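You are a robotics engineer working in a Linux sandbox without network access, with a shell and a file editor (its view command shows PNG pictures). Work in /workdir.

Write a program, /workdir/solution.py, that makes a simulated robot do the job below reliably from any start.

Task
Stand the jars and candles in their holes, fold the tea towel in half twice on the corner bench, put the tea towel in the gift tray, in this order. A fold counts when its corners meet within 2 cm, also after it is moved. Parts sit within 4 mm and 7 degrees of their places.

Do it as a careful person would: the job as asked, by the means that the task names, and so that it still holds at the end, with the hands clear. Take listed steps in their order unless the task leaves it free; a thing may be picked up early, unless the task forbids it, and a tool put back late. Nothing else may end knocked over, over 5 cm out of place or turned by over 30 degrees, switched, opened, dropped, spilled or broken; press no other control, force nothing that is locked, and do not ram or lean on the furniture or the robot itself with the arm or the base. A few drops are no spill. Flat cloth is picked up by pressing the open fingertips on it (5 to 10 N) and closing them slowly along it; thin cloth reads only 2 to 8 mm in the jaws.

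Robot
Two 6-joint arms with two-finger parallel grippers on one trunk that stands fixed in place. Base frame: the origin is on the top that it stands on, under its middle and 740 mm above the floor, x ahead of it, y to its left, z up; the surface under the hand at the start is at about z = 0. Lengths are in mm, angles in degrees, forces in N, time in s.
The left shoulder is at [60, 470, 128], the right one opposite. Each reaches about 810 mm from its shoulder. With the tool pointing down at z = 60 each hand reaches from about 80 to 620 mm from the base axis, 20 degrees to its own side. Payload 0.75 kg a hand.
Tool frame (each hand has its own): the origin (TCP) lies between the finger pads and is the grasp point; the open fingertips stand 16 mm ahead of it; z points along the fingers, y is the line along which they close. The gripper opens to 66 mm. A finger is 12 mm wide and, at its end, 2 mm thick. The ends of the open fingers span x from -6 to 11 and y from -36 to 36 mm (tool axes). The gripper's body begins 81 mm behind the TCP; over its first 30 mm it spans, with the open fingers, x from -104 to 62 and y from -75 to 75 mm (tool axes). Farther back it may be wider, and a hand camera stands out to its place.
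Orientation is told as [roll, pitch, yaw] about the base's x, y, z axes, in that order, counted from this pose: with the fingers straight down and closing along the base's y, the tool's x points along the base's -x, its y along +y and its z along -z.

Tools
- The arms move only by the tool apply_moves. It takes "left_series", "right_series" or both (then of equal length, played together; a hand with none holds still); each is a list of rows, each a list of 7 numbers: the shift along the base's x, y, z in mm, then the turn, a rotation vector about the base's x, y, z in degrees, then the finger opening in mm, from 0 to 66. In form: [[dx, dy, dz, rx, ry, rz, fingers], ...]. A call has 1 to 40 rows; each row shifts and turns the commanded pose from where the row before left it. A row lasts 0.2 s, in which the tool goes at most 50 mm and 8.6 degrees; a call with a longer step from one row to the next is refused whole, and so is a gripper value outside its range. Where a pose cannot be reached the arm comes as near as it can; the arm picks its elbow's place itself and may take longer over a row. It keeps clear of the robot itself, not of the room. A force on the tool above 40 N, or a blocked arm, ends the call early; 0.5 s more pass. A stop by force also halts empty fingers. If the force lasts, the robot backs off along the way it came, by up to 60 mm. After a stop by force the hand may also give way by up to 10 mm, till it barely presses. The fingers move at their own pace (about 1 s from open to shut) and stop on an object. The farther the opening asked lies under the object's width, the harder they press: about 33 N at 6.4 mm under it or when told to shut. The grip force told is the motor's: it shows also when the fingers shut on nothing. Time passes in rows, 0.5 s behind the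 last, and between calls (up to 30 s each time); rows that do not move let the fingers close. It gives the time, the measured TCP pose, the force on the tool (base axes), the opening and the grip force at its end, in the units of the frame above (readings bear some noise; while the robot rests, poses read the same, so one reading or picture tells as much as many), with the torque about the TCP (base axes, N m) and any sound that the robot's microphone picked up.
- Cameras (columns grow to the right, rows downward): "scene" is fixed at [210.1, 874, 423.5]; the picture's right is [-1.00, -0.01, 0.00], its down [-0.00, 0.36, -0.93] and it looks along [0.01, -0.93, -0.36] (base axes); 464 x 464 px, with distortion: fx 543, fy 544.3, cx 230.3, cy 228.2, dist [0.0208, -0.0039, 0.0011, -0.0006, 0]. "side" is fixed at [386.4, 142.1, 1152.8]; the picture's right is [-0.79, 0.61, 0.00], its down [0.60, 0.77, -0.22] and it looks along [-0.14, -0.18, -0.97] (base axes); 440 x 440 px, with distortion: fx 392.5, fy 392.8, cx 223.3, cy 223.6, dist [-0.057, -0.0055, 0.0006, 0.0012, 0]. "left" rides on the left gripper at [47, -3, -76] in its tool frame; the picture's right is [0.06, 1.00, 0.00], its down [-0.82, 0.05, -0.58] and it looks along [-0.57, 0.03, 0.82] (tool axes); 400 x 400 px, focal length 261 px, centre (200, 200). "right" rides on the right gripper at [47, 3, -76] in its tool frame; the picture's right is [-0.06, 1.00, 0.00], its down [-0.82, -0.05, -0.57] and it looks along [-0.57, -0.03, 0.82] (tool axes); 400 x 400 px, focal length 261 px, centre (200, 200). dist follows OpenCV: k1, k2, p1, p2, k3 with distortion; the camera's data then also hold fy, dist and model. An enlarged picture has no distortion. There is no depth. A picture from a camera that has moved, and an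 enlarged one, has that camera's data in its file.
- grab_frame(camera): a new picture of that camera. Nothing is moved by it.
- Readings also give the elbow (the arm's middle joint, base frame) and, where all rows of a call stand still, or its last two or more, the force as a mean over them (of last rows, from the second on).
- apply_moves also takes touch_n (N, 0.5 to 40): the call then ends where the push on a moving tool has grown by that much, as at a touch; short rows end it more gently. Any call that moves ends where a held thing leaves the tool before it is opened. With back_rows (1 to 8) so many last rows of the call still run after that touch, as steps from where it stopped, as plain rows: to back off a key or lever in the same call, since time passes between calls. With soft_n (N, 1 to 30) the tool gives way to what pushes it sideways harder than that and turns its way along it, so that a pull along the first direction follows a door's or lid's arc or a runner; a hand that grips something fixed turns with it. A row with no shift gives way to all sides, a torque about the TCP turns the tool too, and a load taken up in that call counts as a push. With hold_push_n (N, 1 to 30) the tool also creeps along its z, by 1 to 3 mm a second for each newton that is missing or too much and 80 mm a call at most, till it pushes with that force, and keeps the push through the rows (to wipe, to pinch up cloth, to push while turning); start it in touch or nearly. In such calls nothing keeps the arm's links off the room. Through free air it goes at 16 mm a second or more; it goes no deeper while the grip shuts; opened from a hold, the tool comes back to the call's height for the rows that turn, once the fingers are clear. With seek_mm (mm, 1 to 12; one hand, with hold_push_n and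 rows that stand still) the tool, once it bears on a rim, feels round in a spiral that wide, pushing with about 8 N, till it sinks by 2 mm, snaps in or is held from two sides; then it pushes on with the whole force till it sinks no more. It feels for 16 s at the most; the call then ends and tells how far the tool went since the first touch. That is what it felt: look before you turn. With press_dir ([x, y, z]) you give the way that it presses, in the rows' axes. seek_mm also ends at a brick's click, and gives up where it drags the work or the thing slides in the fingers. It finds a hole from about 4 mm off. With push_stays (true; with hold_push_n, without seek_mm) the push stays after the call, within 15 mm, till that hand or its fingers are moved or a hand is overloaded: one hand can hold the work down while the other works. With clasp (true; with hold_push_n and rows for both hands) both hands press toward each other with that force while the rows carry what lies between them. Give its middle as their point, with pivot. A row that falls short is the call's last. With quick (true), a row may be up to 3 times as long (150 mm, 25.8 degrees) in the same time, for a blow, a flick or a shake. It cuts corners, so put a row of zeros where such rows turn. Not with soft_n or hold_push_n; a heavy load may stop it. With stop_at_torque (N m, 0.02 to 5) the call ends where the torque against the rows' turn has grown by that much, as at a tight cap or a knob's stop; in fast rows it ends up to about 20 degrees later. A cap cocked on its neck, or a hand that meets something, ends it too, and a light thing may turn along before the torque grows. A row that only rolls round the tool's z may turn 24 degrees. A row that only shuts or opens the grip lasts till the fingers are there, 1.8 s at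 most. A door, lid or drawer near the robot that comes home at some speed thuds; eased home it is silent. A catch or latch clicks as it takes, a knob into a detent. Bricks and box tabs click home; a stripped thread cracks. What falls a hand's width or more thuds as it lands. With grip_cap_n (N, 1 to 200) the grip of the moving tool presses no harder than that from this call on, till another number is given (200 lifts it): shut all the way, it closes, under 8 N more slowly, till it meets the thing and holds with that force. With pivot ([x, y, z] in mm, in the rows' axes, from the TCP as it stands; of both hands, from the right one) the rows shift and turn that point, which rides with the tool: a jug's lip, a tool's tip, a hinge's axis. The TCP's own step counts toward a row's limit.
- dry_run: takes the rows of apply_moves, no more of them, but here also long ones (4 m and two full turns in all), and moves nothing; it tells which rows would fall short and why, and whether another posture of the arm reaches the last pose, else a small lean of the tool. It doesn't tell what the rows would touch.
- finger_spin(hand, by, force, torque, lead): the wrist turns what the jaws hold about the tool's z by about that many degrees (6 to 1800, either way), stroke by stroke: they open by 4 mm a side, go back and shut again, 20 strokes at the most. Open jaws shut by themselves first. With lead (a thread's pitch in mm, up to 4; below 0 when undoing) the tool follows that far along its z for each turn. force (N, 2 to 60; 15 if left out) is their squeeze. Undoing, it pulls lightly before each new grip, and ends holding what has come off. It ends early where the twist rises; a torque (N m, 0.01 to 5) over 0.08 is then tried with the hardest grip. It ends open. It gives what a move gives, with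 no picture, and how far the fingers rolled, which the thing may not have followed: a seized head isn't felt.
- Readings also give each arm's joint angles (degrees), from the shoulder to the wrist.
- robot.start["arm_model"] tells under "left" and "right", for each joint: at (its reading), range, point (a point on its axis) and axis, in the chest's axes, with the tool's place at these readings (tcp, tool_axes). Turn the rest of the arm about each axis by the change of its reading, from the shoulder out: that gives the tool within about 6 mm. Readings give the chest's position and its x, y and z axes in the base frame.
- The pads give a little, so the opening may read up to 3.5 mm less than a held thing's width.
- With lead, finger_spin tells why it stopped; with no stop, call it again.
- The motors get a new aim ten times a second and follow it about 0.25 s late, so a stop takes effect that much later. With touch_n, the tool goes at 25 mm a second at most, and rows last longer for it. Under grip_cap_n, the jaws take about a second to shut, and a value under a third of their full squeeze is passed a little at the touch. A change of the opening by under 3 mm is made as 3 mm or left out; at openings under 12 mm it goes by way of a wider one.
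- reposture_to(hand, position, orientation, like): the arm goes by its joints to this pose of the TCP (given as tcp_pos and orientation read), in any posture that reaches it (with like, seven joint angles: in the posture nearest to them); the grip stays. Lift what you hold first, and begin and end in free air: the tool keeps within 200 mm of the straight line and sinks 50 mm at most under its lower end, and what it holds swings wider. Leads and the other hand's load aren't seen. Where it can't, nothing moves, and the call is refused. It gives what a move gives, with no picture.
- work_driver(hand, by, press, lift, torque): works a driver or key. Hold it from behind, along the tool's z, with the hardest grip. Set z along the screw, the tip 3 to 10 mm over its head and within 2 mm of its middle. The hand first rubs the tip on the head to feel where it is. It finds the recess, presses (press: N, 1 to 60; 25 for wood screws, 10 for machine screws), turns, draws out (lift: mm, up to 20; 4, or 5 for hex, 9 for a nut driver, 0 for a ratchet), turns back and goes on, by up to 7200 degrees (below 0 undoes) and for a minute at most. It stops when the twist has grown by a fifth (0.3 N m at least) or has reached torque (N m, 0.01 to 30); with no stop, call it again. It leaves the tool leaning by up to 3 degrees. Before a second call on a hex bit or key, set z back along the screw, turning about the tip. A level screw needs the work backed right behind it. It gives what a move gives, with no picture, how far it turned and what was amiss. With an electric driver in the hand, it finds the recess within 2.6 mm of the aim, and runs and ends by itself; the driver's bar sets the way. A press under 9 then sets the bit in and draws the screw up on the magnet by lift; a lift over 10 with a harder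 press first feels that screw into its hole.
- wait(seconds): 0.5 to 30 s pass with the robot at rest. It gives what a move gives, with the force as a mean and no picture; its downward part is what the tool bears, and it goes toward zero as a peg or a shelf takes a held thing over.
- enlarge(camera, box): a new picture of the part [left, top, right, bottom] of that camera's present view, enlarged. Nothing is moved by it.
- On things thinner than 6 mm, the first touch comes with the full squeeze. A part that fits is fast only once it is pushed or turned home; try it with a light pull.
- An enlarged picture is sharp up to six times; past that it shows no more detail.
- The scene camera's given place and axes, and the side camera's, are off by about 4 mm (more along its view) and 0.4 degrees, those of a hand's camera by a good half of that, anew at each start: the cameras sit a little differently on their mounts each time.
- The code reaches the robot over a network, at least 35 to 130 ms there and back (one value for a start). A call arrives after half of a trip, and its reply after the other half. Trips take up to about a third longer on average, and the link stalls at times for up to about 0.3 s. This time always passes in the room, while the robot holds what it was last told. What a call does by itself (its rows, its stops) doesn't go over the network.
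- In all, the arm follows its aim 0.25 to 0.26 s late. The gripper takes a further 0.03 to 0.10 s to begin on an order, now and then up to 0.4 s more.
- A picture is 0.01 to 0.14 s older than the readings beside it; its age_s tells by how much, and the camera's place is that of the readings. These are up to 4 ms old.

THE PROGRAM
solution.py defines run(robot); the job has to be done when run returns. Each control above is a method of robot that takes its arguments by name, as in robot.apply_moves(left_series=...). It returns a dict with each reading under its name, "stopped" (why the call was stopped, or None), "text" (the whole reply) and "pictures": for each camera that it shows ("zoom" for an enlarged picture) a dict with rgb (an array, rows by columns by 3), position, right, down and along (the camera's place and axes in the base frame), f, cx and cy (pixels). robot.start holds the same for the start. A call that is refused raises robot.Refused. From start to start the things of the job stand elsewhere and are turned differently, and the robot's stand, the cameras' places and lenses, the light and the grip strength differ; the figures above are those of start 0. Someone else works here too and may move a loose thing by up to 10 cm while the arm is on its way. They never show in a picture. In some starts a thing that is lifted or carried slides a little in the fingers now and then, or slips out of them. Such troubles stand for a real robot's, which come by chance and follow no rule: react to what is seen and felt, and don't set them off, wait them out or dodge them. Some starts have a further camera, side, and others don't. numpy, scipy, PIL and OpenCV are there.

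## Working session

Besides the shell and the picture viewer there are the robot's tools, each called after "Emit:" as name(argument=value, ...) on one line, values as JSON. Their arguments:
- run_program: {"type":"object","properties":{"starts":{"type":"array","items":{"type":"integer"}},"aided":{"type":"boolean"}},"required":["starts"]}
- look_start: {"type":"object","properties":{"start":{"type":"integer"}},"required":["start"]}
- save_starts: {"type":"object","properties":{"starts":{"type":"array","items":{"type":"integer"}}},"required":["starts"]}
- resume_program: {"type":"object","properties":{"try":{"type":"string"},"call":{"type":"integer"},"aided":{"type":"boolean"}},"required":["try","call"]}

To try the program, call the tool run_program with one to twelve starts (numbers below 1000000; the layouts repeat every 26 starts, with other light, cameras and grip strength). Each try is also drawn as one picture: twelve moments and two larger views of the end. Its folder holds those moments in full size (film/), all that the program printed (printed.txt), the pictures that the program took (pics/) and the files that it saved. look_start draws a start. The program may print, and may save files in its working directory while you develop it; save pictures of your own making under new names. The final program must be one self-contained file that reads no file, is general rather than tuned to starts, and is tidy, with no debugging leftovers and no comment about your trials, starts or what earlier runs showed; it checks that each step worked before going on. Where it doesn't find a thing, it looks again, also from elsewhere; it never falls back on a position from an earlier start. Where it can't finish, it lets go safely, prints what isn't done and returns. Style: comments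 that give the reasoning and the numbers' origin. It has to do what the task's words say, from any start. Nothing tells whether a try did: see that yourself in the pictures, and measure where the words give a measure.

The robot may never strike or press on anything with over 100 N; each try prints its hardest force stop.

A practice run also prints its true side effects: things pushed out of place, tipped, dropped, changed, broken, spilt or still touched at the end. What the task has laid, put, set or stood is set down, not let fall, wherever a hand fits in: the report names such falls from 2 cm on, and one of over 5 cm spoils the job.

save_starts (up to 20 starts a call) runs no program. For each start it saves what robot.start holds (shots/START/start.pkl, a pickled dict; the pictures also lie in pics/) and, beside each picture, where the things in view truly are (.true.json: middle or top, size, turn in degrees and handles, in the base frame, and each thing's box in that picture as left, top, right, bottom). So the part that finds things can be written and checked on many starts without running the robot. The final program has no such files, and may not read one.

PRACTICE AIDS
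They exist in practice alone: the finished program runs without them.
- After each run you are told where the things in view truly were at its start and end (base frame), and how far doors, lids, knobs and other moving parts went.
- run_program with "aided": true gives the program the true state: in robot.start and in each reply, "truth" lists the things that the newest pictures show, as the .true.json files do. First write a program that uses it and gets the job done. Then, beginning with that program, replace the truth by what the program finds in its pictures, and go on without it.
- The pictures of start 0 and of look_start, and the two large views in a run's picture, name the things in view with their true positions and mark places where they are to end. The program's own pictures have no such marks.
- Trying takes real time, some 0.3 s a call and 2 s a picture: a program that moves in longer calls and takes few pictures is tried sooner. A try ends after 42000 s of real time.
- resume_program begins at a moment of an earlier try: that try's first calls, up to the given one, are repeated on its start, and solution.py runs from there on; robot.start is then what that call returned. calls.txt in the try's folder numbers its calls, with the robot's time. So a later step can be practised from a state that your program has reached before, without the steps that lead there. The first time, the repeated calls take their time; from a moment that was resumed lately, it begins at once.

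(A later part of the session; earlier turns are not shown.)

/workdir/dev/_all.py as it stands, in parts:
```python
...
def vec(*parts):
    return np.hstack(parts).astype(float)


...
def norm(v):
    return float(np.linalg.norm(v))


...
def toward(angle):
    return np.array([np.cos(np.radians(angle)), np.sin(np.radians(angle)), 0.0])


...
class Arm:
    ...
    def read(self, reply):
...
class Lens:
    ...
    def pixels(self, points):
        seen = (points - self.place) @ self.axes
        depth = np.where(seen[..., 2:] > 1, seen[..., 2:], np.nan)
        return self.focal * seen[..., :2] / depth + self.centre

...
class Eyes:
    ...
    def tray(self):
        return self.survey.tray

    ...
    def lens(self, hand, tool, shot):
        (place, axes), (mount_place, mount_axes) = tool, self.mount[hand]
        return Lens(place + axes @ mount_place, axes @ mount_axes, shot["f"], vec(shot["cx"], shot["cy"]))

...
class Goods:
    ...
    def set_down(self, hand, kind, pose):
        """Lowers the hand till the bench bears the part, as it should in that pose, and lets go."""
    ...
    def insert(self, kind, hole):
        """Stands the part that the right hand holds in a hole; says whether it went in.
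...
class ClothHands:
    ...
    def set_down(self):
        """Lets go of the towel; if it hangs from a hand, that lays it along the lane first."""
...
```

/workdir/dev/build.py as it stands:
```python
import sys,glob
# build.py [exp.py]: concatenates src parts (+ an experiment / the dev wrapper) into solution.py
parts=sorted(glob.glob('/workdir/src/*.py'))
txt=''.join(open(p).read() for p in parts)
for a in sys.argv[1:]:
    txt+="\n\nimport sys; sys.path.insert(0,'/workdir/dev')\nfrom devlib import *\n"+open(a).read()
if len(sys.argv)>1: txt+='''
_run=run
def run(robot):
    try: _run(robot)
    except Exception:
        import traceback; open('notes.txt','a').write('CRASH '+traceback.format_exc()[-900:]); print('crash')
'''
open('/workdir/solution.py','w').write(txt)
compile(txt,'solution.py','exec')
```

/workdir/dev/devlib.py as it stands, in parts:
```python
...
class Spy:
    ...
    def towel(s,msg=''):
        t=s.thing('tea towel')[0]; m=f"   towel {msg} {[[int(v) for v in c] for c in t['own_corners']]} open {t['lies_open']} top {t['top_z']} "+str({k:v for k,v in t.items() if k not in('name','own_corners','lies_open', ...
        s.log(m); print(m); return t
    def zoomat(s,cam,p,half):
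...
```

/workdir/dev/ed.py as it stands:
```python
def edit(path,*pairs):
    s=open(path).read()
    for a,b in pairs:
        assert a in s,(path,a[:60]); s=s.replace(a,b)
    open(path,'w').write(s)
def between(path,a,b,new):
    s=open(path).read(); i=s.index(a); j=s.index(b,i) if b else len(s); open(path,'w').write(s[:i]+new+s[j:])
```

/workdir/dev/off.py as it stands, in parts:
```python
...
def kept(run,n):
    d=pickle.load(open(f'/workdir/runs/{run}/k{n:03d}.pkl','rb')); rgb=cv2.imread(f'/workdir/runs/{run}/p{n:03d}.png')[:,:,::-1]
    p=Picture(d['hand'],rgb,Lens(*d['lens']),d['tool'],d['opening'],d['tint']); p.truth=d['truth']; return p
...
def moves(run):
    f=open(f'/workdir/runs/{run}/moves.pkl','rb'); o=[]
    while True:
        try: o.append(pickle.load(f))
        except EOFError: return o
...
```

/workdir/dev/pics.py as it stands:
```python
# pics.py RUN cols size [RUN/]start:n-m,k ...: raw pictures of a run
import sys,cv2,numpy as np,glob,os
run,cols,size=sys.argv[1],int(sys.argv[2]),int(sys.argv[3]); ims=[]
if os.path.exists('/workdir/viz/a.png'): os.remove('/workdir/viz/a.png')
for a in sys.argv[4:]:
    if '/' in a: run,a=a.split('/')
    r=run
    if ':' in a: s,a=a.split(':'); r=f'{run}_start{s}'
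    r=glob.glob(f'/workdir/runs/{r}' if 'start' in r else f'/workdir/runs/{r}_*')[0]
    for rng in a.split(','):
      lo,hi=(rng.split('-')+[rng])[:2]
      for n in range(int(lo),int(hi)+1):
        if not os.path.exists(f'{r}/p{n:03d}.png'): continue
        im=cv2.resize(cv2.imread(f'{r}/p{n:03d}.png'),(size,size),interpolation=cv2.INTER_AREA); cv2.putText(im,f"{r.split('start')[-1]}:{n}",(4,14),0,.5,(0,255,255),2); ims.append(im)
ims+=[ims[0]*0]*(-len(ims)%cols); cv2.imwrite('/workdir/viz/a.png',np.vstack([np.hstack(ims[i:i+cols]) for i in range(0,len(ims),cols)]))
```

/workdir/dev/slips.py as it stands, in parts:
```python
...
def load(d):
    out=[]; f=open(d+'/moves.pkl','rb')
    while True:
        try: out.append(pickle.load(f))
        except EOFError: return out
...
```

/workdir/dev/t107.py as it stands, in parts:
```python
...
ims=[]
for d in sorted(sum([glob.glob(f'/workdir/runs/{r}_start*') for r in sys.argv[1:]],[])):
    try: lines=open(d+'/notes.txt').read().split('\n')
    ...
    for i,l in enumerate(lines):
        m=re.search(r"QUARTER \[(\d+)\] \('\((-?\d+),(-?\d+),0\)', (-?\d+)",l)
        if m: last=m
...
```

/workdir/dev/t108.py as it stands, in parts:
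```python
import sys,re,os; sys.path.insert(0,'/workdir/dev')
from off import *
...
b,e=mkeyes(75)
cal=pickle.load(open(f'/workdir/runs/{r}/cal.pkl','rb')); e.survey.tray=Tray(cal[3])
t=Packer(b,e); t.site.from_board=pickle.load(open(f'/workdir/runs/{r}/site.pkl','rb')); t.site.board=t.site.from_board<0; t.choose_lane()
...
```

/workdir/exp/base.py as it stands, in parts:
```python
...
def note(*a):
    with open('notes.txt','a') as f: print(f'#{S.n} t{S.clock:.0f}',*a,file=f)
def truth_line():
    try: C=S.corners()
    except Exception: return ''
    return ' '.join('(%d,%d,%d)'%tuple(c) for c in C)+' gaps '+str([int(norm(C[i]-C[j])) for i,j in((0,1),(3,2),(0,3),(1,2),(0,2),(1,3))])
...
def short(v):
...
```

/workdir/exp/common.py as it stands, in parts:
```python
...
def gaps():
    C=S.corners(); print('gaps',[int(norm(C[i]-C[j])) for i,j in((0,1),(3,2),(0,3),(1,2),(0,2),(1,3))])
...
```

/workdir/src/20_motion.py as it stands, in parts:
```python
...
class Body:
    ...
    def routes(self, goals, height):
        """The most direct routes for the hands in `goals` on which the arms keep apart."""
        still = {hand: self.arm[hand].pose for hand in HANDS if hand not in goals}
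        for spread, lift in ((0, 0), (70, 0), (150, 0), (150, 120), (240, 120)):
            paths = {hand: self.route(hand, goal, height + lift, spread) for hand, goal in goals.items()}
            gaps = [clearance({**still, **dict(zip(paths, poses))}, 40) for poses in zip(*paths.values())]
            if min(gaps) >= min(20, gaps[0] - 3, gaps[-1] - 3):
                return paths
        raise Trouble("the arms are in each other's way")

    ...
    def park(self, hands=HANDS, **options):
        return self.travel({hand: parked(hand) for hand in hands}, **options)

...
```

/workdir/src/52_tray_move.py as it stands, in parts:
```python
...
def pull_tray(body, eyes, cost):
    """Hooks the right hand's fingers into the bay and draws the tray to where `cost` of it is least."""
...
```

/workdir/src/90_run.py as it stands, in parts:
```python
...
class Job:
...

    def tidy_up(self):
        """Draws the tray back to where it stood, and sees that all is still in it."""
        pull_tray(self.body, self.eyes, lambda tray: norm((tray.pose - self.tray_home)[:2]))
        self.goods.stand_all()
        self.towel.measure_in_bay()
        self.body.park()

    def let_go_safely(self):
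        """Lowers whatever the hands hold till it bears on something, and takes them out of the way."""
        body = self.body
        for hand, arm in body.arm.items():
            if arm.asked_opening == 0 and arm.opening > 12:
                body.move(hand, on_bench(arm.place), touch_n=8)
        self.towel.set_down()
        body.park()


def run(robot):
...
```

```bash
cd /workdir && cat > /tmp/e1.py <<'EOF'
import sys; sys.path.insert(0,'/workdir/dev')
from ed import *
edit('/workdir/src/20_motion.py',
('''        """The most direct routes for the hands in `goals` on which the arms keep apart."""
''','''        """The most direct routes for the hands in `goals` on which the arms keep apart.

        If need be, they use up the 15 mm by which the hands' balls are too large."""
'''),
("        for spread, lift in ((0, 0), (70, 0), (150, 0), (150, 120), (240, 120)):\n","        for gap, (spread, lift) in product((20, 0, -15), ((0, 0), (70, 0), (150, 0), (150, 120), (240, 120))):\n"),
("if min(gaps) >= min(20, gaps[0]","if min(gaps) >= min(gap, gaps[0]"))
edit('/workdir/src/90_run.py',
('''    def tidy_up(self):
        """Draws the tray back to where it stood, and sees that all is still in it."""
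        pull_tray(self.body, self.eyes, lambda tray: norm((tray.pose - self.tray_home)[:2]))
''','''    def put_tray_back(self):
        if self.tray_home is not None:
            pull_tray(self.body, self.eyes, lambda tray: norm((tray.pose - self.tray_home)[:2]))

    def tidy_up(self):
        """Draws the tray back to where it stood, and sees that all is still in it."""
        self.put_tray_back()
'''),
('''        self.towel.set_down()
        body.park()
''','''        self.towel.set_down()
        self.put_tray_back()
        body.park()
'''))
EOF
python3 /tmp/e1.py; cat src/52_tray_move.py | sed -n 1,70p; grep -n "def zoomat" -A16 dev/devlib.py; sed -n '/#50[0-9]\|#5[1-3]/p' runs/146_start74/calls.txt | head -3; sed -n 505,540p runs/146_start74/calls.txt | cut -c1-150
```

```text
# ---------------------------------------------------------------- moving the tray

# For each wall of the bay, in the tray's frame: where the open fingers bear on it, its outward
# direction, and the ways in which the tray follows from there without turning or slipping off.
PULLS = [(vec(0, 33), 90, (60, 75, 90, 105, 120)), (vec(0, -147), 270, (255, 270, 285)),
         (vec(120, -7), 0, (0, -15, -30)), (vec(-120, -7), 180, (180, 195, 210))]
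# The nearest walls seen stand this far ahead and to the right.
WALL_X, WALL_Y = 640.0, -615.0
# The middle of the fingertips' ends, in tool axes.
TIP = vec(3.7, 0, FINGERTIP)


def tip_at(place, axes):
    return vec(place) - axes @ TIP, axes


def lifted(pose, by):
    return pose[0] + by * UP, pose[1]


def pull_tray(body, eyes, cost):
    """Hooks the right hand's fingers into the bay and draws the tray to where `cost` of it is least."""
    for _ in range(4):
        tray, choices = eyes.tray, []
        for (spot, wall, angles), facing, length in product(PULLS, (0, 180), range(20, 261, 10)):
            # The fingertips pass over a folded towel in the bay, and still reach 9 mm below the rim.
            out, axes = toward(tray.pose[2] + wall), tool_axes(tray.pose[2] + wall + facing)
            hook = tray.to_base(spot, 15) - 9 * out
            for angle in angles:
                way = toward(tray.pose[2] + angle)
                # The soft arm trails by some 6 mm under the tray's drag.
                path = [tip_at(place, axes) for place in (hook - 10 * out, hook, hook + (length + 6) * way)]
                margin = min(joint_margin(RIGHT, *pose) for pose in (lifted(path[0], 80), *path))
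                choices.append((cost(Tray(tray.pose + length * way)) + 0.1 * length + 10 * max(4 - margin, 0)
                                + 0.02 * facing * -out[1], path, out))
        best, path, out = min(choices, key=lambda choice: choice[0])
        if best > cost(tray) - 20:
            return
        body.travel({RIGHT: lifted(path[0], 45), LEFT: parked(LEFT)}, opening=66)
        body.settle({RIGHT: lifted(path[0], 22)}, speed=80)
        if not body.move(RIGHT, *path[0], speed=40, touch_n=10):
            body.follow({RIGHT: path[1:]}, speed=70, bearing=True)
        arm = body.arm[RIGHT]
        body.follow({RIGHT: [(arm.place - 6 * out + rise * UP, arm.axes) for rise in (0, 100)]}, speed=100)
        locate_tray(body, eyes)


def draw_tray_aside(body, eyes, leftmost):
    """Draws the tray aside till all of it lies to the right of `leftmost`, as far as there is room."""
    def cost(tray):
        corners = tray.to_base(TRAY_CORNERS, 0)
        holes = tray.to_base([at for _, at in HOLES], 0)
        # The right arm's foot reaches to x = 170; a hand over a hole stands out by 125 mm.
        beyond = vec(175 - corners[:, 0].min(), corners[:, 0].max() - WALL_X + 25,
                     WALL_Y + 45 - corners[:, 1].min(), WALL_Y + 130 - holes[:, 1].min())
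        return max(corners[:, 1].max() - leftmost, 0) + 3 * np.maximum(beyond, 0).sum()

    if eyes.tray.to_base(TRAY_CORNERS, 0)[:, 1].max() > leftmost + 20:
        pull_tray(body, eyes, cost)
37:    def zoomat(s,cam,p,half):
38-        c=s.start['pictures'].get(cam) if cam in('scene','side') else None
39-        if c is None:
40-            c=s.grab_frame(camera=cam)['pictures'][cam]
41-            if cam in ('scene','side'): s.start['pictures'][cam]=c
42-        q=np.array([c['right'],c['down'],c['along']])@(np.array(p)-c['position']); u=c['f']*q[:2]/q[2]+[c['cx'],c['cy']]; r=c['f']*half/q[2]
43-        W=c['rgb'].shape[0]; r=min(r,W/2-1); u=np.clip(u,r,W-r)
44-        return s.enlarge(camera=cam,box=[int(v) for v in(u[0]-r,u[1]-r,u[0]+r,u[1]+r)])
505 948.7 s apply_moves
506 948.8 s grab_frame
507 953.5 s apply_moves
508 953.6 s grab_frame
509 955.5 s apply_moves
510 956.7 s apply_moves
511 958.1 s apply_moves
512 959.3 s apply_moves
513 962.5 s apply_moves
514 964.4 s apply_moves
515 968.8 s apply_moves
516 969.9 s apply_moves
517 971.1 s apply_moves
518 972.9 s apply_moves
519 973.7 s apply_moves
520 975.1 s apply_moves
521 975.9 s apply_moves
522 977.2 s apply_moves
523 978.6 s apply_moves
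524 979.4 s apply_moves
525 980.7 s apply_moves
526 981.8 s apply_moves
527 982.8 s apply_moves
528 984.4 s apply_moves
529 987.8 s apply_moves
530 991.7 s apply_moves
531 995.9 s apply_moves
532 1001.3 s apply_moves
533 1002.3 s apply_moves
534 1004.5 s apply_moves
535 1008.0 s apply_moves
536 1008.1 s enlarge
537 1012.9 s apply_moves
538 1014.1 s apply_moves
539 1015.8 s apply_moves
540 1017.8 s apply_moves
```

```bash
cd /workdir && sed -n 1,36p dev/devlib.py; sed -n 45,80p dev/devlib.py; python3 - <<'EOF'
import sys; sys.path.insert(0,'/workdir/dev')
from off import *
m=moves('146_start74'); print(len(m)); print(type(m[-1]), [type(x) for x in m[-1]] if isinstance(m[-1],(tuple,list)) else m[-1].keys())
EOF
```

```text
# development wrapper: logs calls, truth and pictures
import pickle, json, cv2, numpy as np, time, os
np.set_printoptions(precision=1,suppress=True,linewidth=200)
class Spy:
    def __init__(s,robot,savepics=False):
        s._r=robot; s.start=robot.start; s.Refused=robot.Refused; s.truth=robot.start.get('truth'); s.n=0; s.np=0
        s.f=open('log.txt','w',buffering=1); s.clock=robot.start.get('clock',0); s.last=robot.start; s.savepics=savepics; s.tag=''
    def log(s,*a): print(*a,file=s.f)
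    def __getattr__(s,name):
        fn=getattr(s._r,name)
        def call(**kw):
            s.n+=1
            try: r=fn(**kw)
            except s.Refused as e:
                s.log(f'#{s.n} {name} REFUSED {e}'); raise
            s.truth=r.get('truth',s.truth)
            if 'clock' in r:
                s.clock=r['clock']; s.last=r
                with open('moves.pkl','ab') as f: pickle.dump((name,kw,{k:v for k,v in r.items() if k not in('pictures','text','truth')}),f)
                o={k:(len(v) if k.endswith('series') else v) for k,v in kw.items()}
                hs=[h for h in('left','right') if h+'_series' in kw] or ['left','right']
                s.log(f'#{s.n} t={s.clock} {name[:5]}',' '.join(f'{k[:6]}={v}' for k,v in o.items()),' | '.join(f"{h[0]} {r[h+'_tcp_pos']} {r[h+'_orientation']} F{r[h+'_wrist_force']} o{r[h+'_opening']} g{r[h+'_grasp_force']}" for h in hs))
                extra=[l for l in r['text'].split('\n') if not l.startswith(('clock','left_','right_','chest','left joints','right joints'))]
                if extra: s.log('   TEXT',extra)
            if r.get('pictures'):
                s.np+=1; p=list(r['pictures'].values())[0]
                s.log(f'#{s.n} pic {s.np} {kw} {s.tag}')
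                pickle.dump(dict(pic={k:v for k,v in p.items() if k!='rgb'},kw=kw,tag=s.tag,call=s.n,last={k:v for k,v in s.last.items() if k not in('pictures','text','truth','arm_model')},truth=s.truth),open(f'p{s.np:03d}.pkl','wb'))
                cv2.imwrite(f'p{s.np:03d}.png',p['rgb'][:,:,::-1])
            return r
        return call
    def thing(s,name): return [t for t in s.truth if t['name']==name]
    def corners(s): return np.array(s.thing('tea towel')[0]['own_corners'])
    def towel(s,msg=''):
        t=s.thing('tea towel')[0]; m=f"   towel {msg} {[[int(v) for v in c] for c in t['own_corners']]} open {t['lies_open']} top {t['top_z']} "+str({k:v for k,v in t.items() if k not in('name','own_corners','lies_open','top_z','corners','box','centre')} or '')
        s.log(m); print(m); return t
407
<class 'tuple'> [<class 'str'>, <class 'dict'>, <class 'dict'>]
```

```bash
cd /workdir && cat > exp/e9.py <<'EOF'
def run(robot):
    S=Spy(robot); st=pickle.load(open('/workdir/shots/0/start.pkl','rb'))
    globals()['S']=S
    S.start=dict(S.start); S.start['pictures']={}
    f=open('/workdir/runs/146_start74/moves.pkl','rb'); ms=[]
    while True:
        try: ms.append(pickle.load(f))
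        except EOFError: break
    ms=[m for m in ms if 953.7<m[2]['clock']<1005]
    for name,kw,r in ms:
        c=r['clock']
        if 990<c<1002:
            rows=kw['right_series']; step=4
            for i in range(0,len(rows),step):
                rr=S.apply_moves(right_series=rows[i:i+step])
                p=vec(rr['right_tcp_pos']); S.zoomat('scene',vec(p[:2],max(p[2]-80,40)),150); note(c,i,short(p),rr['right_opening'],truth_line())
        else:
            rr=getattr(S,name)(**kw)
            if c in (959.3,962.5,971.1,973.7,981.8,987.8,1004.5):
                S.zoomat('scene',vec(425,-50,20) if c<1000 else vec(363,-305,10),110); note(c,rr['left_opening'],rr['right_opening'],truth_line())
EOF
python3 dev/build.py exp/base.py exp/e9.py && echo ok
```

```text
ok
```

Emit:
resume_program(try="146_start74", call=508, aided=true)

```text
start 74: the program ran to its end; ended at 1015 s after 61 calls; force stops 0; side effects: none; picture: runs/147_start74/film.png
truly, at the start (base frame, mm): gift tray middle [336.0, -287.0, 12.0], turned 164.0 degrees; jam jar middle [262.0, 286.0, 33.0], turned -81.0 degrees; jam jar middle [335.0, 298.0, 33.0], turned -81.0 degrees; jam jar middle [408.0, 310.0, 33.0], turned -81.0 degrees; beeswax candle middle [377.0, 229.0, 41.0], turned -38.0 degrees; beeswax candle middle [313.0, 234.0, 41.0], turned -169.0 degrees; beeswax candle middle [419.0, 243.0, 41.0], turned -81.0 degrees; tea towel middle [373.0, 5.0, 21.0], its own corners [[387.0, 120.0, 2.0], [318.0, -9.0, 1.0], [394.0, -110.0, 1.0], [404.0, 79.0, 1.0]], 24% lying open; corner bench top [300.0, -22.0, 0.0], turned -90.0 degrees; gift tray top [351.0, -232.0, 6.0], turned 164.0 degrees; plywood goods board middle [340.0, 267.0, 5.0], turned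 -81.0 degrees; green t-shirt middle [379.0, 510.0, 35.0], its own corners (two of the hem, then the upper outer ends) [[281.0, 488.0, 2.0], [371.0, 475.0, 1.0], [450.0, 439.0, 1.0], [344.0, 608.0, 1.0]], the middle of its top edge [476.0, 549.0, 8.0], 22% lying open
truly, at the end (base frame, mm): gift tray middle [328.0, -349.0, 12.0], turned 164.0 degrees; jam jar middle [368.0, -487.0, 33.0], turned 146.0 degrees; jam jar middle [223.0, -447.0, 33.0], turned 134.0 degrees; jam jar middle [295.0, -467.0, 33.0], turned 143.0 degrees; beeswax candle middle [311.0, -409.0, 41.0], turned -144.0 degrees; beeswax candle middle [384.0, -429.0, 41.0], turned 60.0 degrees; beeswax candle middle [239.0, -388.0, 41.0], turned -154.0 degrees; tea towel middle [394.0, -303.0, 18.0], its own corners [[422.0, -387.0, 7.0], [417.0, -402.0, 7.0], [513.0, -249.0, 1.0], [513.0, -252.0, 2.0]], 28% lying open; corner bench top [300.0, -22.0, 0.0], turned -90.0 degrees; gift tray top [343.0, -294.0, 6.0], turned 164.0 degrees; plywood goods board middle [340.0, 267.0, 5.0], turned -81.0 degrees; green t-shirt middle [379.0, 510.0, 35.0], its own corners (two of the hem, then the upper outer ends) [[281.0, 488.0, 2.0], [371.0, 475.0, 1.0], [450.0, 439.0, 1.0], [344.0, 608.0, 1.0]], the middle of its top edge [476.0, 549.0, 8.0], 22% lying open
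```

```bash
cd /workdir && cat runs/147_start74/notes.txt | cut -c1-200; ls runs/147_start74/p*.png | wc -l; python3 dev/pics.py 147 5 300 74:1-20
```

```text
#6 t959 959.3 61.6 65.9 (546,-28,4) (546,-29,6) (534,-37,9) (532,-33,10) gaps [2, 4, 16, 14, 15, 15]
#8 t962 962.5 2.7 65.9 (550,-35,4) (550,-36,6) (536,-43,9) (534,-39,10) gaps [2, 4, 17, 15, 16, 16]
#13 t971 971.1 2.7 65.9 (550,-35,4) (550,-36,6) (536,-43,9) (534,-39,10) gaps [2, 4, 17, 15, 16, 16]
#16 t974 973.7 2.7 65.9 (550,-35,4) (550,-36,6) (536,-43,9) (534,-39,10) gaps [2, 4, 17, 15, 16, 16]
#24 t982 981.8 2.7 1.9 (550,-35,4) (550,-36,6) (536,-43,9) (534,-39,10) gaps [2, 4, 17, 15, 16, 16]
#28 t988 987.8 23.5 1.9 (549,-35,4) (550,-36,6) (536,-42,9) (534,-39,10) gaps [2, 3, 16, 15, 15, 16]
#30 t990 991.7 0 (392,-3,82) 1.9 (550,-35,4) (550,-35,6) (536,-42,9) (534,-39,10) gaps [2, 3, 17, 15, 16, 16]
#32 t991 991.7 4 (407,0,153) 1.9 (511,-41,2) (511,-41,4) (500,-49,4) (499,-43,6) gaps [2, 6, 12, 13, 13, 12]
#34 t993 991.7 8 (397,-2,227) 1.9 (453,-37,32) (467,-40,35) (474,-26,1) (464,-14,1) gaps [14, 15, 40, 37, 39, 42]
#36 t994 991.7 12 (385,-5,283) 1.9 (418,-28,81) (425,-45,82) (361,-9,1) (338,25,1) gaps [18, 41, 124, 109, 100, 137]
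#38 t996 995.9 0 (445,-91,282) 1.9 (478,-131,81) (485,-145,83) (407,-39,1) (412,-29,1) gaps [15, 11, 145, 155, 141, 159]
#40 t998 995.9 4 (487,-187,282) 1.9 (507,-238,81) (512,-247,81) (457,-121,1) (461,-114,1) gaps [10, 8, 154, 159, 150, 163]
#42 t999 995.9 8 (505,-291,283) 1.9 (516,-342,80) (522,-353,80) (488,-211,1) (492,-207,1) gaps [12, 5, 158, 166, 155, 168]
#44 t1001 995.9 12 (504,-343,286) 1.9 (492,-389,82) (498,-390,79) (497,-236,8) (500,-234,9) gaps [6, 3, 171, 169, 170, 170]
#46 t1002 995.9 16 (504,-343,286) 1.9 (496,-392,82) (501,-396,80) (497,-236,8) (500,-234,9) gaps [6, 3, 174, 175, 172, 176]
#48 t1003 1001.3 0 (504,-342,218) 1.9 (494,-385,12) (503,-394,11) (492,-219,1) (502,-219,1) gaps [12, 10, 166, 175, 166, 175]
#50 t1005 1001.3 4 (446,-326,188) 1.9 (490,-376,1) (495,-393,1) (497,-217,1) (501,-217,1) gaps [17, 4, 159, 176, 159, 176]
#52 t1006 1001.3 8 (384,-310,164) 1.9 (475,-376,1) (473,-396,1) (499,-217,2) (503,-216,2) gaps [20, 4, 162, 180, 160, 182]
#54 t1008 1001.3 12 (334,-295,121) 1.9 (469,-379,13) (462,-397,10) (506,-220,2) (511,-223,3) gaps [19, 5, 161, 182, 163, 180]
#56 t1010 1001.3 16 (294,-284,65) 1.9 (438,-388,7) (432,-404,12) (513,-239,1) (517,-243,2) gaps [17, 5, 165, 184, 166, 182]
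#58 t1011 1001.3 20 (274,-276,39) 1.9 (422,-387,7) (417,-402,7) (513,-249,1) (513,-253,2) gaps [15, 4, 162, 180, 165, 177]
#61 t1015 1004.5 23.5 24.0 (422,-387,7) (417,-402,7) (513,-249,1) (513,-252,2) gaps [15, 3, 162, 180, 165, 178]
23
```

View /workdir/viz/a.png

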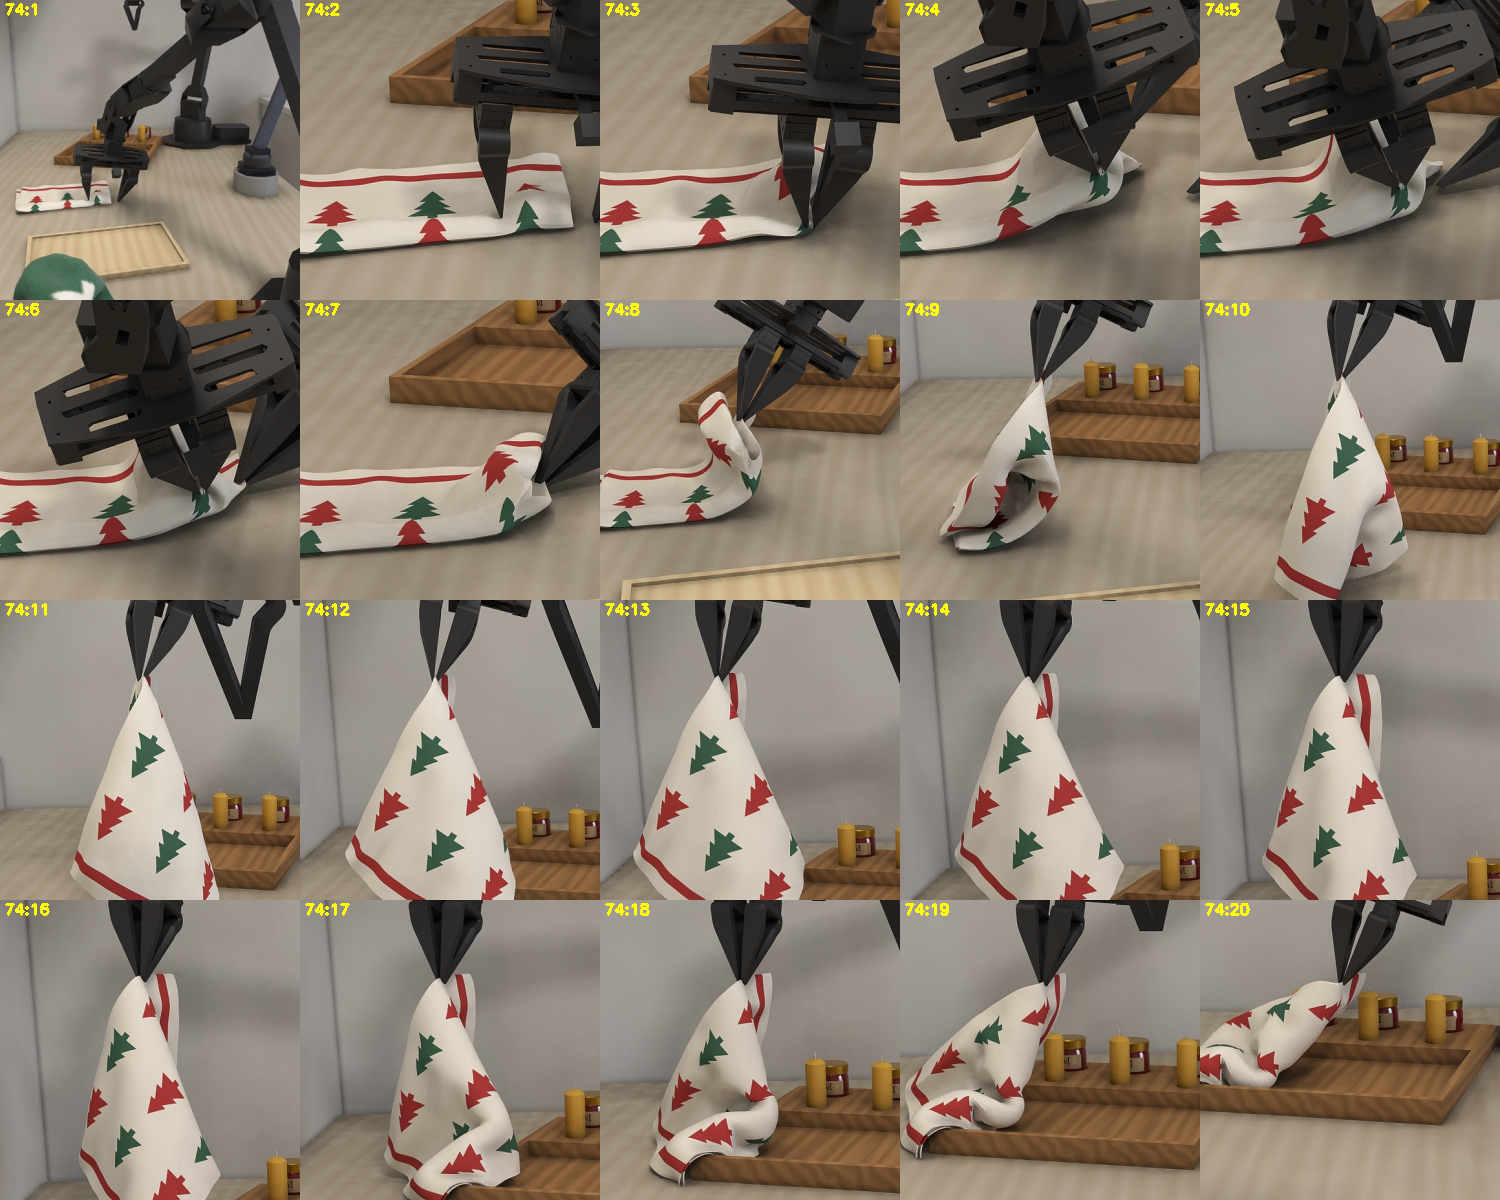

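```bash
cd /workdir && cat > dev/t109.py <<'EOF'
import sys,re,os; sys.path.insert(0,'/workdir/dev')
from off import *
rows=[]
for d in sorted(sum([glob.glob(f'/workdir/runs/{r}_start*' if '_' not in r else f'/workdir/runs/{r}') for r in sys.argv[1:]],[])):
    lines=open(d+'/notes.txt').read().split('\n'); r=d.split('/')[-1]; ims=[]
    for l in lines:
        m=re.search(r"QUARTER \[(\d+)\] \('\((-?\d+),(-?\d+),0\)', (-?\d+)",l)
        if m and len(ims)<2:
            p=kept(r,int(m.group(1))); mid=vec(float(m.group(2)),float(m.group(3)),6); a=float(m.group(4))
            u,v=np.meshgrid(np.arange(-120,120,0.66),np.arange(-90,90,0.66))
            pts=mid+u[...,None]*toward(a+90)-v[...,None]*toward(a+180)
            at=p.lens.pixels(pts).astype(np.float32); im=cv2.remap(p.rgb,at[...,0],at[...,1],cv2.INTER_LINEAR)
            im=np.clip((im-100)*1.9,0,255).astype(np.uint8)[:,:,::-1].copy(); cv2.putText(im,r+l.split()[0],(3,14),0,0.5,(255,0,0),1); ims.append(im)
    if len(ims)==2: rows.append(np.hstack(ims))
if len(rows)%2: rows.append(rows[0]*0)
cv2.imwrite('/workdir/viz/a.png',np.vstack([np.hstack(rows[i:i+2]) for i in range(0,len(rows),2)]))
EOF
python3 dev/t109.py 146
```

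```text
(no output)
```

View /workdir/viz/a.png

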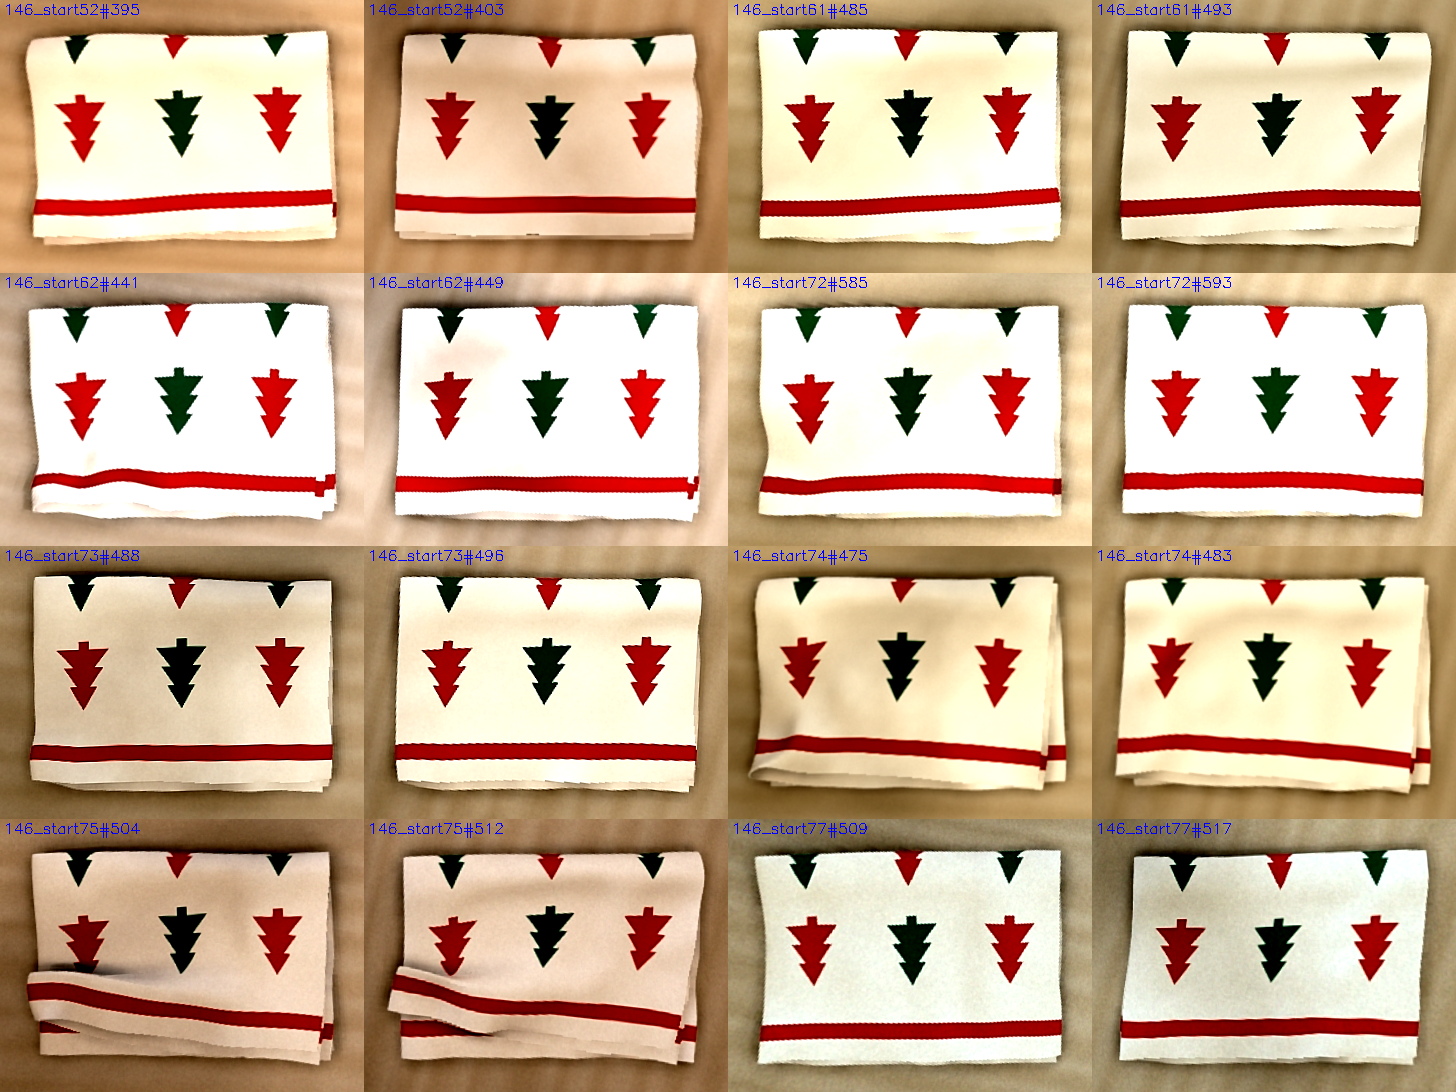

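```bash
cd /workdir && for s in 52 61 62 72 73 74 75 77; do n=$(grep fold_over runs/146_start$s/notes.txt | tail -1 | cut -d' ' -f1 | tr -d '#'); echo "== $s $n"; for k in 25 24 23 22 21 ; do grep "^#$((n-k)) " runs/146_start$s/log.txt | grep -v pic| sed 's/apply//; s/_series//g' | cut -c1-210; done; grep "sight" runs/146_start$s/notes.txt | grep "r:" | tail -2 | cut -c1-150; done; python3 dev/pics.py 146 6 250 74:124-127 75:131-134 77:130-133
```

```text
== 52 393
#368 t=598.2  right_=3 r [218.7, -52.3, 35.9] [-3.7, -14.3, 96.1] F[0.4, 1.6, 1.5] o40.0 g0.1
#369 t=599.6  right_=4 r [220.3, -52.5, 18.3] [-3.9, -14.4, 96.3] F[0.3, 2.1, 3.6] o40.0 g0.0
#370 t=600.8  right_=3 hold_p=6 r [220.3, -52.5, 18.2] [-3.9, -14.5, 96.3] F[-0.9, -1.6, 11.0] o40.0 g0.4
#371 t=602.9  right_=8 hold_p=6 r [237.0, -49.0, 19.8] [-4.0, -14.9, 96.4] F[-4.9, -5.3, 9.1] o6.8 g16.8
#372 t=604.3  right_=4 r [243.6, -48.7, 42.1] [16.0, -26.2, 87.5] F[-3.8, -3.8, -0.2] o2.2 g4.9
#365 t590 sight [104] -> {l:(1,1,0), r:(-0,0,0)} open (460,165,1) (464,164,4) (200,127,1) (200,122,1) gaps [5, 5, 263, 266, 262, 267]
#389 t627 sight [106] -> {l:(4,2,0), r:(-6,0,0)} open (464,165,1) (468,164,4) (327,136,129) (325,137,127) gaps [5, 3, 189, 190, 189, 190]
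== 61 483
#458 t=810.4  right_=6 r [213.3, -67.2, 72.0] [-2.6, -15.5, 88.7] F[0.0, -1.1, 1.4] o39.5 g0.0
#459 t=811.5  right_=3 r [209.4, -65.9, 36.5] [-2.8, -15.0, 88.7] F[1.0, 1.0, 2.5] o39.5 g0.0
#460 t=812.9  right_=4 r [208.8, -66.2, 20.3] [-2.6, -15.4, 88.4] F[0.0, 0.2, 6.2] o39.5 g0.1
#461 t=814.0  right_=3 hold_p=6 r [209.0, -65.8, 20.1] [-2.7, -15.6, 88.4] F[-0.7, -0.5, 8.7] o39.5 g0.0
#462 t=816.2  right_=8 hold_p=6 r [225.7, -66.0, 23.7] [-2.7, -15.9, 88.6] F[-3.3, -2.0, 8.2] o2.6 g13.2
#456 t804 sight [130] -> {l:(-0,3,0), r:(0,2,0)} open (497,104,1) (494,105,5) (223,114,2) (225,116,1) gaps [5, 3, 272, 271, 274, 269]
#479 t839 sight [132] -> {l:(-2,2,0), r:(-4,-0,0)} open (494,103,1) (491,104,5) (347,103,124) (346,103,124) gaps [5, 1, 192, 186, 191, 187]
== 62 439
#414 t=733.9  right_=7 r [208.4, -38.9, 70.8] [-2.7, -14.7, 95.1] F[0.8, 0.4, 2.5] o40.1 g0.0
#415 t=735.1  right_=3 r [207.3, -39.5, 34.5] [-2.4, -14.8, 95.0] F[-0.3, 1.4, 2.7] o40.1 g0.0
#416 t=736.5  right_=4 r [207.0, -39.6, 18.0] [-2.2, -14.8, 94.6] F[-1.5, -3.4, 3.5] o40.1 g0.1
#417 t=737.7  right_=3 hold_p=6 r [207.1, -39.4, 17.9] [-2.2, -14.8, 94.6] F[-2.1, -4.5, 9.4] o39.8 g0.0
#418 t=739.9  right_=8 hold_p=6 r [223.3, -36.4, 18.4] [-2.3, -15.4, 94.6] F[-3.5, -6.5, 9.0] o2.9 g8.0
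#412 t727 sight [113] -> {l:(-2,2,0), r:(-1,2,0)} open (459,174,1) (462,172,9) (192,142,2) (189,139,1) gaps [8, 4, 272, 271, 268, 275]
#435 t763 sight [115] -> {l:(-14,5,0), r:(-6,5,0)} open (446,178,1) (448,176,9) (322,137,135) (322,134,136) gaps [8, 3, 188, 182, 187, 183]
== 72 583
#558 t=1082.6  right_=7 r [218.1, -72.2, 69.3] [-2.6, -14.9, 88.4] F[1.2, 1.0, 1.8] o39.5 g0.0
#559 t=1083.8  right_=3 r [216.4, -73.0, 34.7] [-2.5, -14.6, 88.7] F[-0.1, 1.0, 2.2] o39.5 g0.0
#560 t=1085.2  right_=4 r [216.6, -72.4, 18.5] [-2.5, -14.4, 88.7] F[0.9, 0.8, 3.1] o39.5 g0.1
#561 t=1086.4  right_=3 hold_p=6 r [217.2, -71.2, 18.0] [-2.7, -14.8, 88.8] F[-2.4, -4.7, 13.1] o39.5 g0.0
#562 t=1089.1  right_=8 hold_p=6 r [233.8, -71.7, 18.5] [-2.3, -14.9, 88.6] F[-4.4, -5.1, 8.1] o2.5 g9.2
#556 t1076 sight [160] -> {l:(3,-0,0), r:(2,1,0)} open (486,108,1) (491,109,7) (228,109,4) (224,108,4) gaps [7, 4, 262, 263, 258, 267]
#579 t1113 sight [162] -> {l:(-5,-3,0), r:(-6,-3,0)} open (483,103,1) (488,102,8) (352,98,128) (351,95,130) gaps [8, 3, 184, 181, 182, 183]
== 73 486
#461 t=789.6  right_=3 r [210.5, -66.3, 35.7] [-1.1, -16.4, 87.9] F[1.4, 1.4, 1.9] o40.0 g0.1
#462 t=791.0  right_=4 r [210.3, -67.9, 20.6] [-1.3, -16.8, 87.8] F[0.4, 0.4, 13.4] o40.0 g0.1
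#463 t=792.1  right_=3 hold_p=6 r [210.3, -68.1, 20.6] [-1.3, -16.8, 87.8] F[0.0, 2.7, 9.9] o40.0 g0.0
#464 t=794.3  right_=8 hold_p=6 r [225.8, -70.9, 21.2] [-1.0, -16.6, 87.6] F[-4.0, -5.1, 8.4] o4.3 g6.8
#465 t=795.8  right_=4 r [235.6, -66.7, 48.9] [18.1, -29.3, 78.6] F[0.3, 1.0, 0.2] o1.8 g33.1
#458 t782 sight [120] -> {l:(-1,3,0), r:(1,0,0)} open (473,121,1) (476,119,5) (218,118,3) (219,115,1) gaps [5, 3, 254, 258, 255, 257]
#482 t819 sight [122] -> {l:(-1,-4,0), r:(-9,-4,0)} open (473,114,1) (475,112,5) (346,107,133) (346,111,127) gaps [4, 7, 178, 181, 183, 177]
== 74 473
#448 t=837.6  right_=7 r [228.6, -88.4, 72.1] [-2.0, -13.3, 94.1] F[0.8, 1.4, 2.6] o40.5 g0.1
#449 t=838.8  right_=3 r [226.5, -87.3, 35.7] [-2.0, -13.2, 94.0] F[0.6, 1.7, 2.3] o40.5 g0.0
#450 t=840.3  right_=4 r [226.3, -87.2, 17.8] [-1.9, -13.4, 94.1] F[0.7, 1.5, 2.0] o40.5 g0.0
#451 t=841.5  right_=3 hold_p=6 r [226.3, -87.3, 17.2] [-1.8, -13.5, 94.2] F[-3.0, -7.3, 10.2] o40.8 g0.7
#452 t=843.7  right_=8 hold_p=6 r [243.5, -85.9, 18.3] [-1.7, -14.0, 94.2] F[-4.7, -3.3, 8.0] o7.3 g28.5
#446 t831 sight [125] -> {l:(-1,2,0), r:(-2,0,0)} open (479,121,6) (479,122,8) (226,100,2) (226,99,1) gaps [2, 1, 254, 254, 253, 254]
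#469 t867 sight [127] -> {l:(-3,2,0), r:(-7,-3,0)} open (484,117,3) (484,119,5) (350,89,132) (348,88,131) gaps [2, 2, 189, 187, 188, 187]
== 75 502
#477 t=922.6  right_=7 r [227.2, -71.6, 70.0] [-2.5, -14.3, 93.0] F[1.2, 0.5, 2.5] o39.6 g0.1
#478 t=923.9  right_=3 r [224.8, -77.0, 34.0] [-2.6, -14.3, 93.2] F[-0.4, 0.7, 2.8] o39.6 g0.0
#479 t=925.1  right_=3 r [225.8, -75.4, 18.3] [-2.6, -14.3, 93.0] F[0.4, 1.1, 2.3] o39.6 g0.2
#480 t=926.4  right_=3 hold_p=6 r [226.0, -74.9, 17.8] [-2.8, -14.4, 93.2] F[-3.8, -9.2, 14.5] o40.0 g1.0
#481 t=928.6  right_=8 hold_p=6 r [241.2, -72.7, 18.6] [-3.1, -15.0, 93.3] F[-3.7, -3.7, 8.6] o2.5 g11.1
#475 t916 sight [132] -> {l:(1,-1,0), r:(1,0,0)} open (482,123,1) (485,119,13) (224,104,2) (225,102,1) gaps [13, 2, 257, 261, 258, 260]
#498 t952 sight [134] -> {l:(-2,-3,0), r:(-8,-9,0)} open (485,118,2) (487,114,13) (349,101,131) (347,100,129) gaps [11, 3, 188, 182, 188, 182]
== 77 507
#482 t=859.4  right_=7 r [203.9, -40.4, 70.0] [-0.3, -16.6, 92.8] F[-1.6, -0.9, 1.2] o39.5 g0.0
#483 t=860.6  right_=3 r [205.0, -39.9, 37.5] [-0.6, -16.2, 92.7] F[1.6, 1.1, 2.9] o39.5 g0.2
#484 t=862.1  right_=4 r [205.0, -40.1, 20.3] [-0.7, -16.4, 92.8] F[0.2, -3.6, 13.8] o39.6 g0.4
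#485 t=863.3  right_=3 hold_p=6 r [205.0, -40.2, 20.4] [-0.7, -16.4, 92.7] F[0.2, 1.3, 5.8] o39.5 g0.1
#486 t=865.6  right_=8 hold_p=6 r [220.4, -37.2, 21.0] [-0.9, -17.1, 93.1] F[-4.0, -5.1, 8.6] o8.8 g23.0
#480 t853 sight [134] -> {l:(0,-1,0), r:(3,-0,0)} open (459,173,3) (462,172,8) (194,146,3) (190,139,4) gaps [5, 8, 271, 269, 266, 274]
#503 t890 sight [136] -> {l:(-6,-4,0), r:(-5,-4,0)} open (453,170,3) (455,169,8) (319,153,124) (319,149,126) gaps [5, 4, 183, 179, 181, 181]
```

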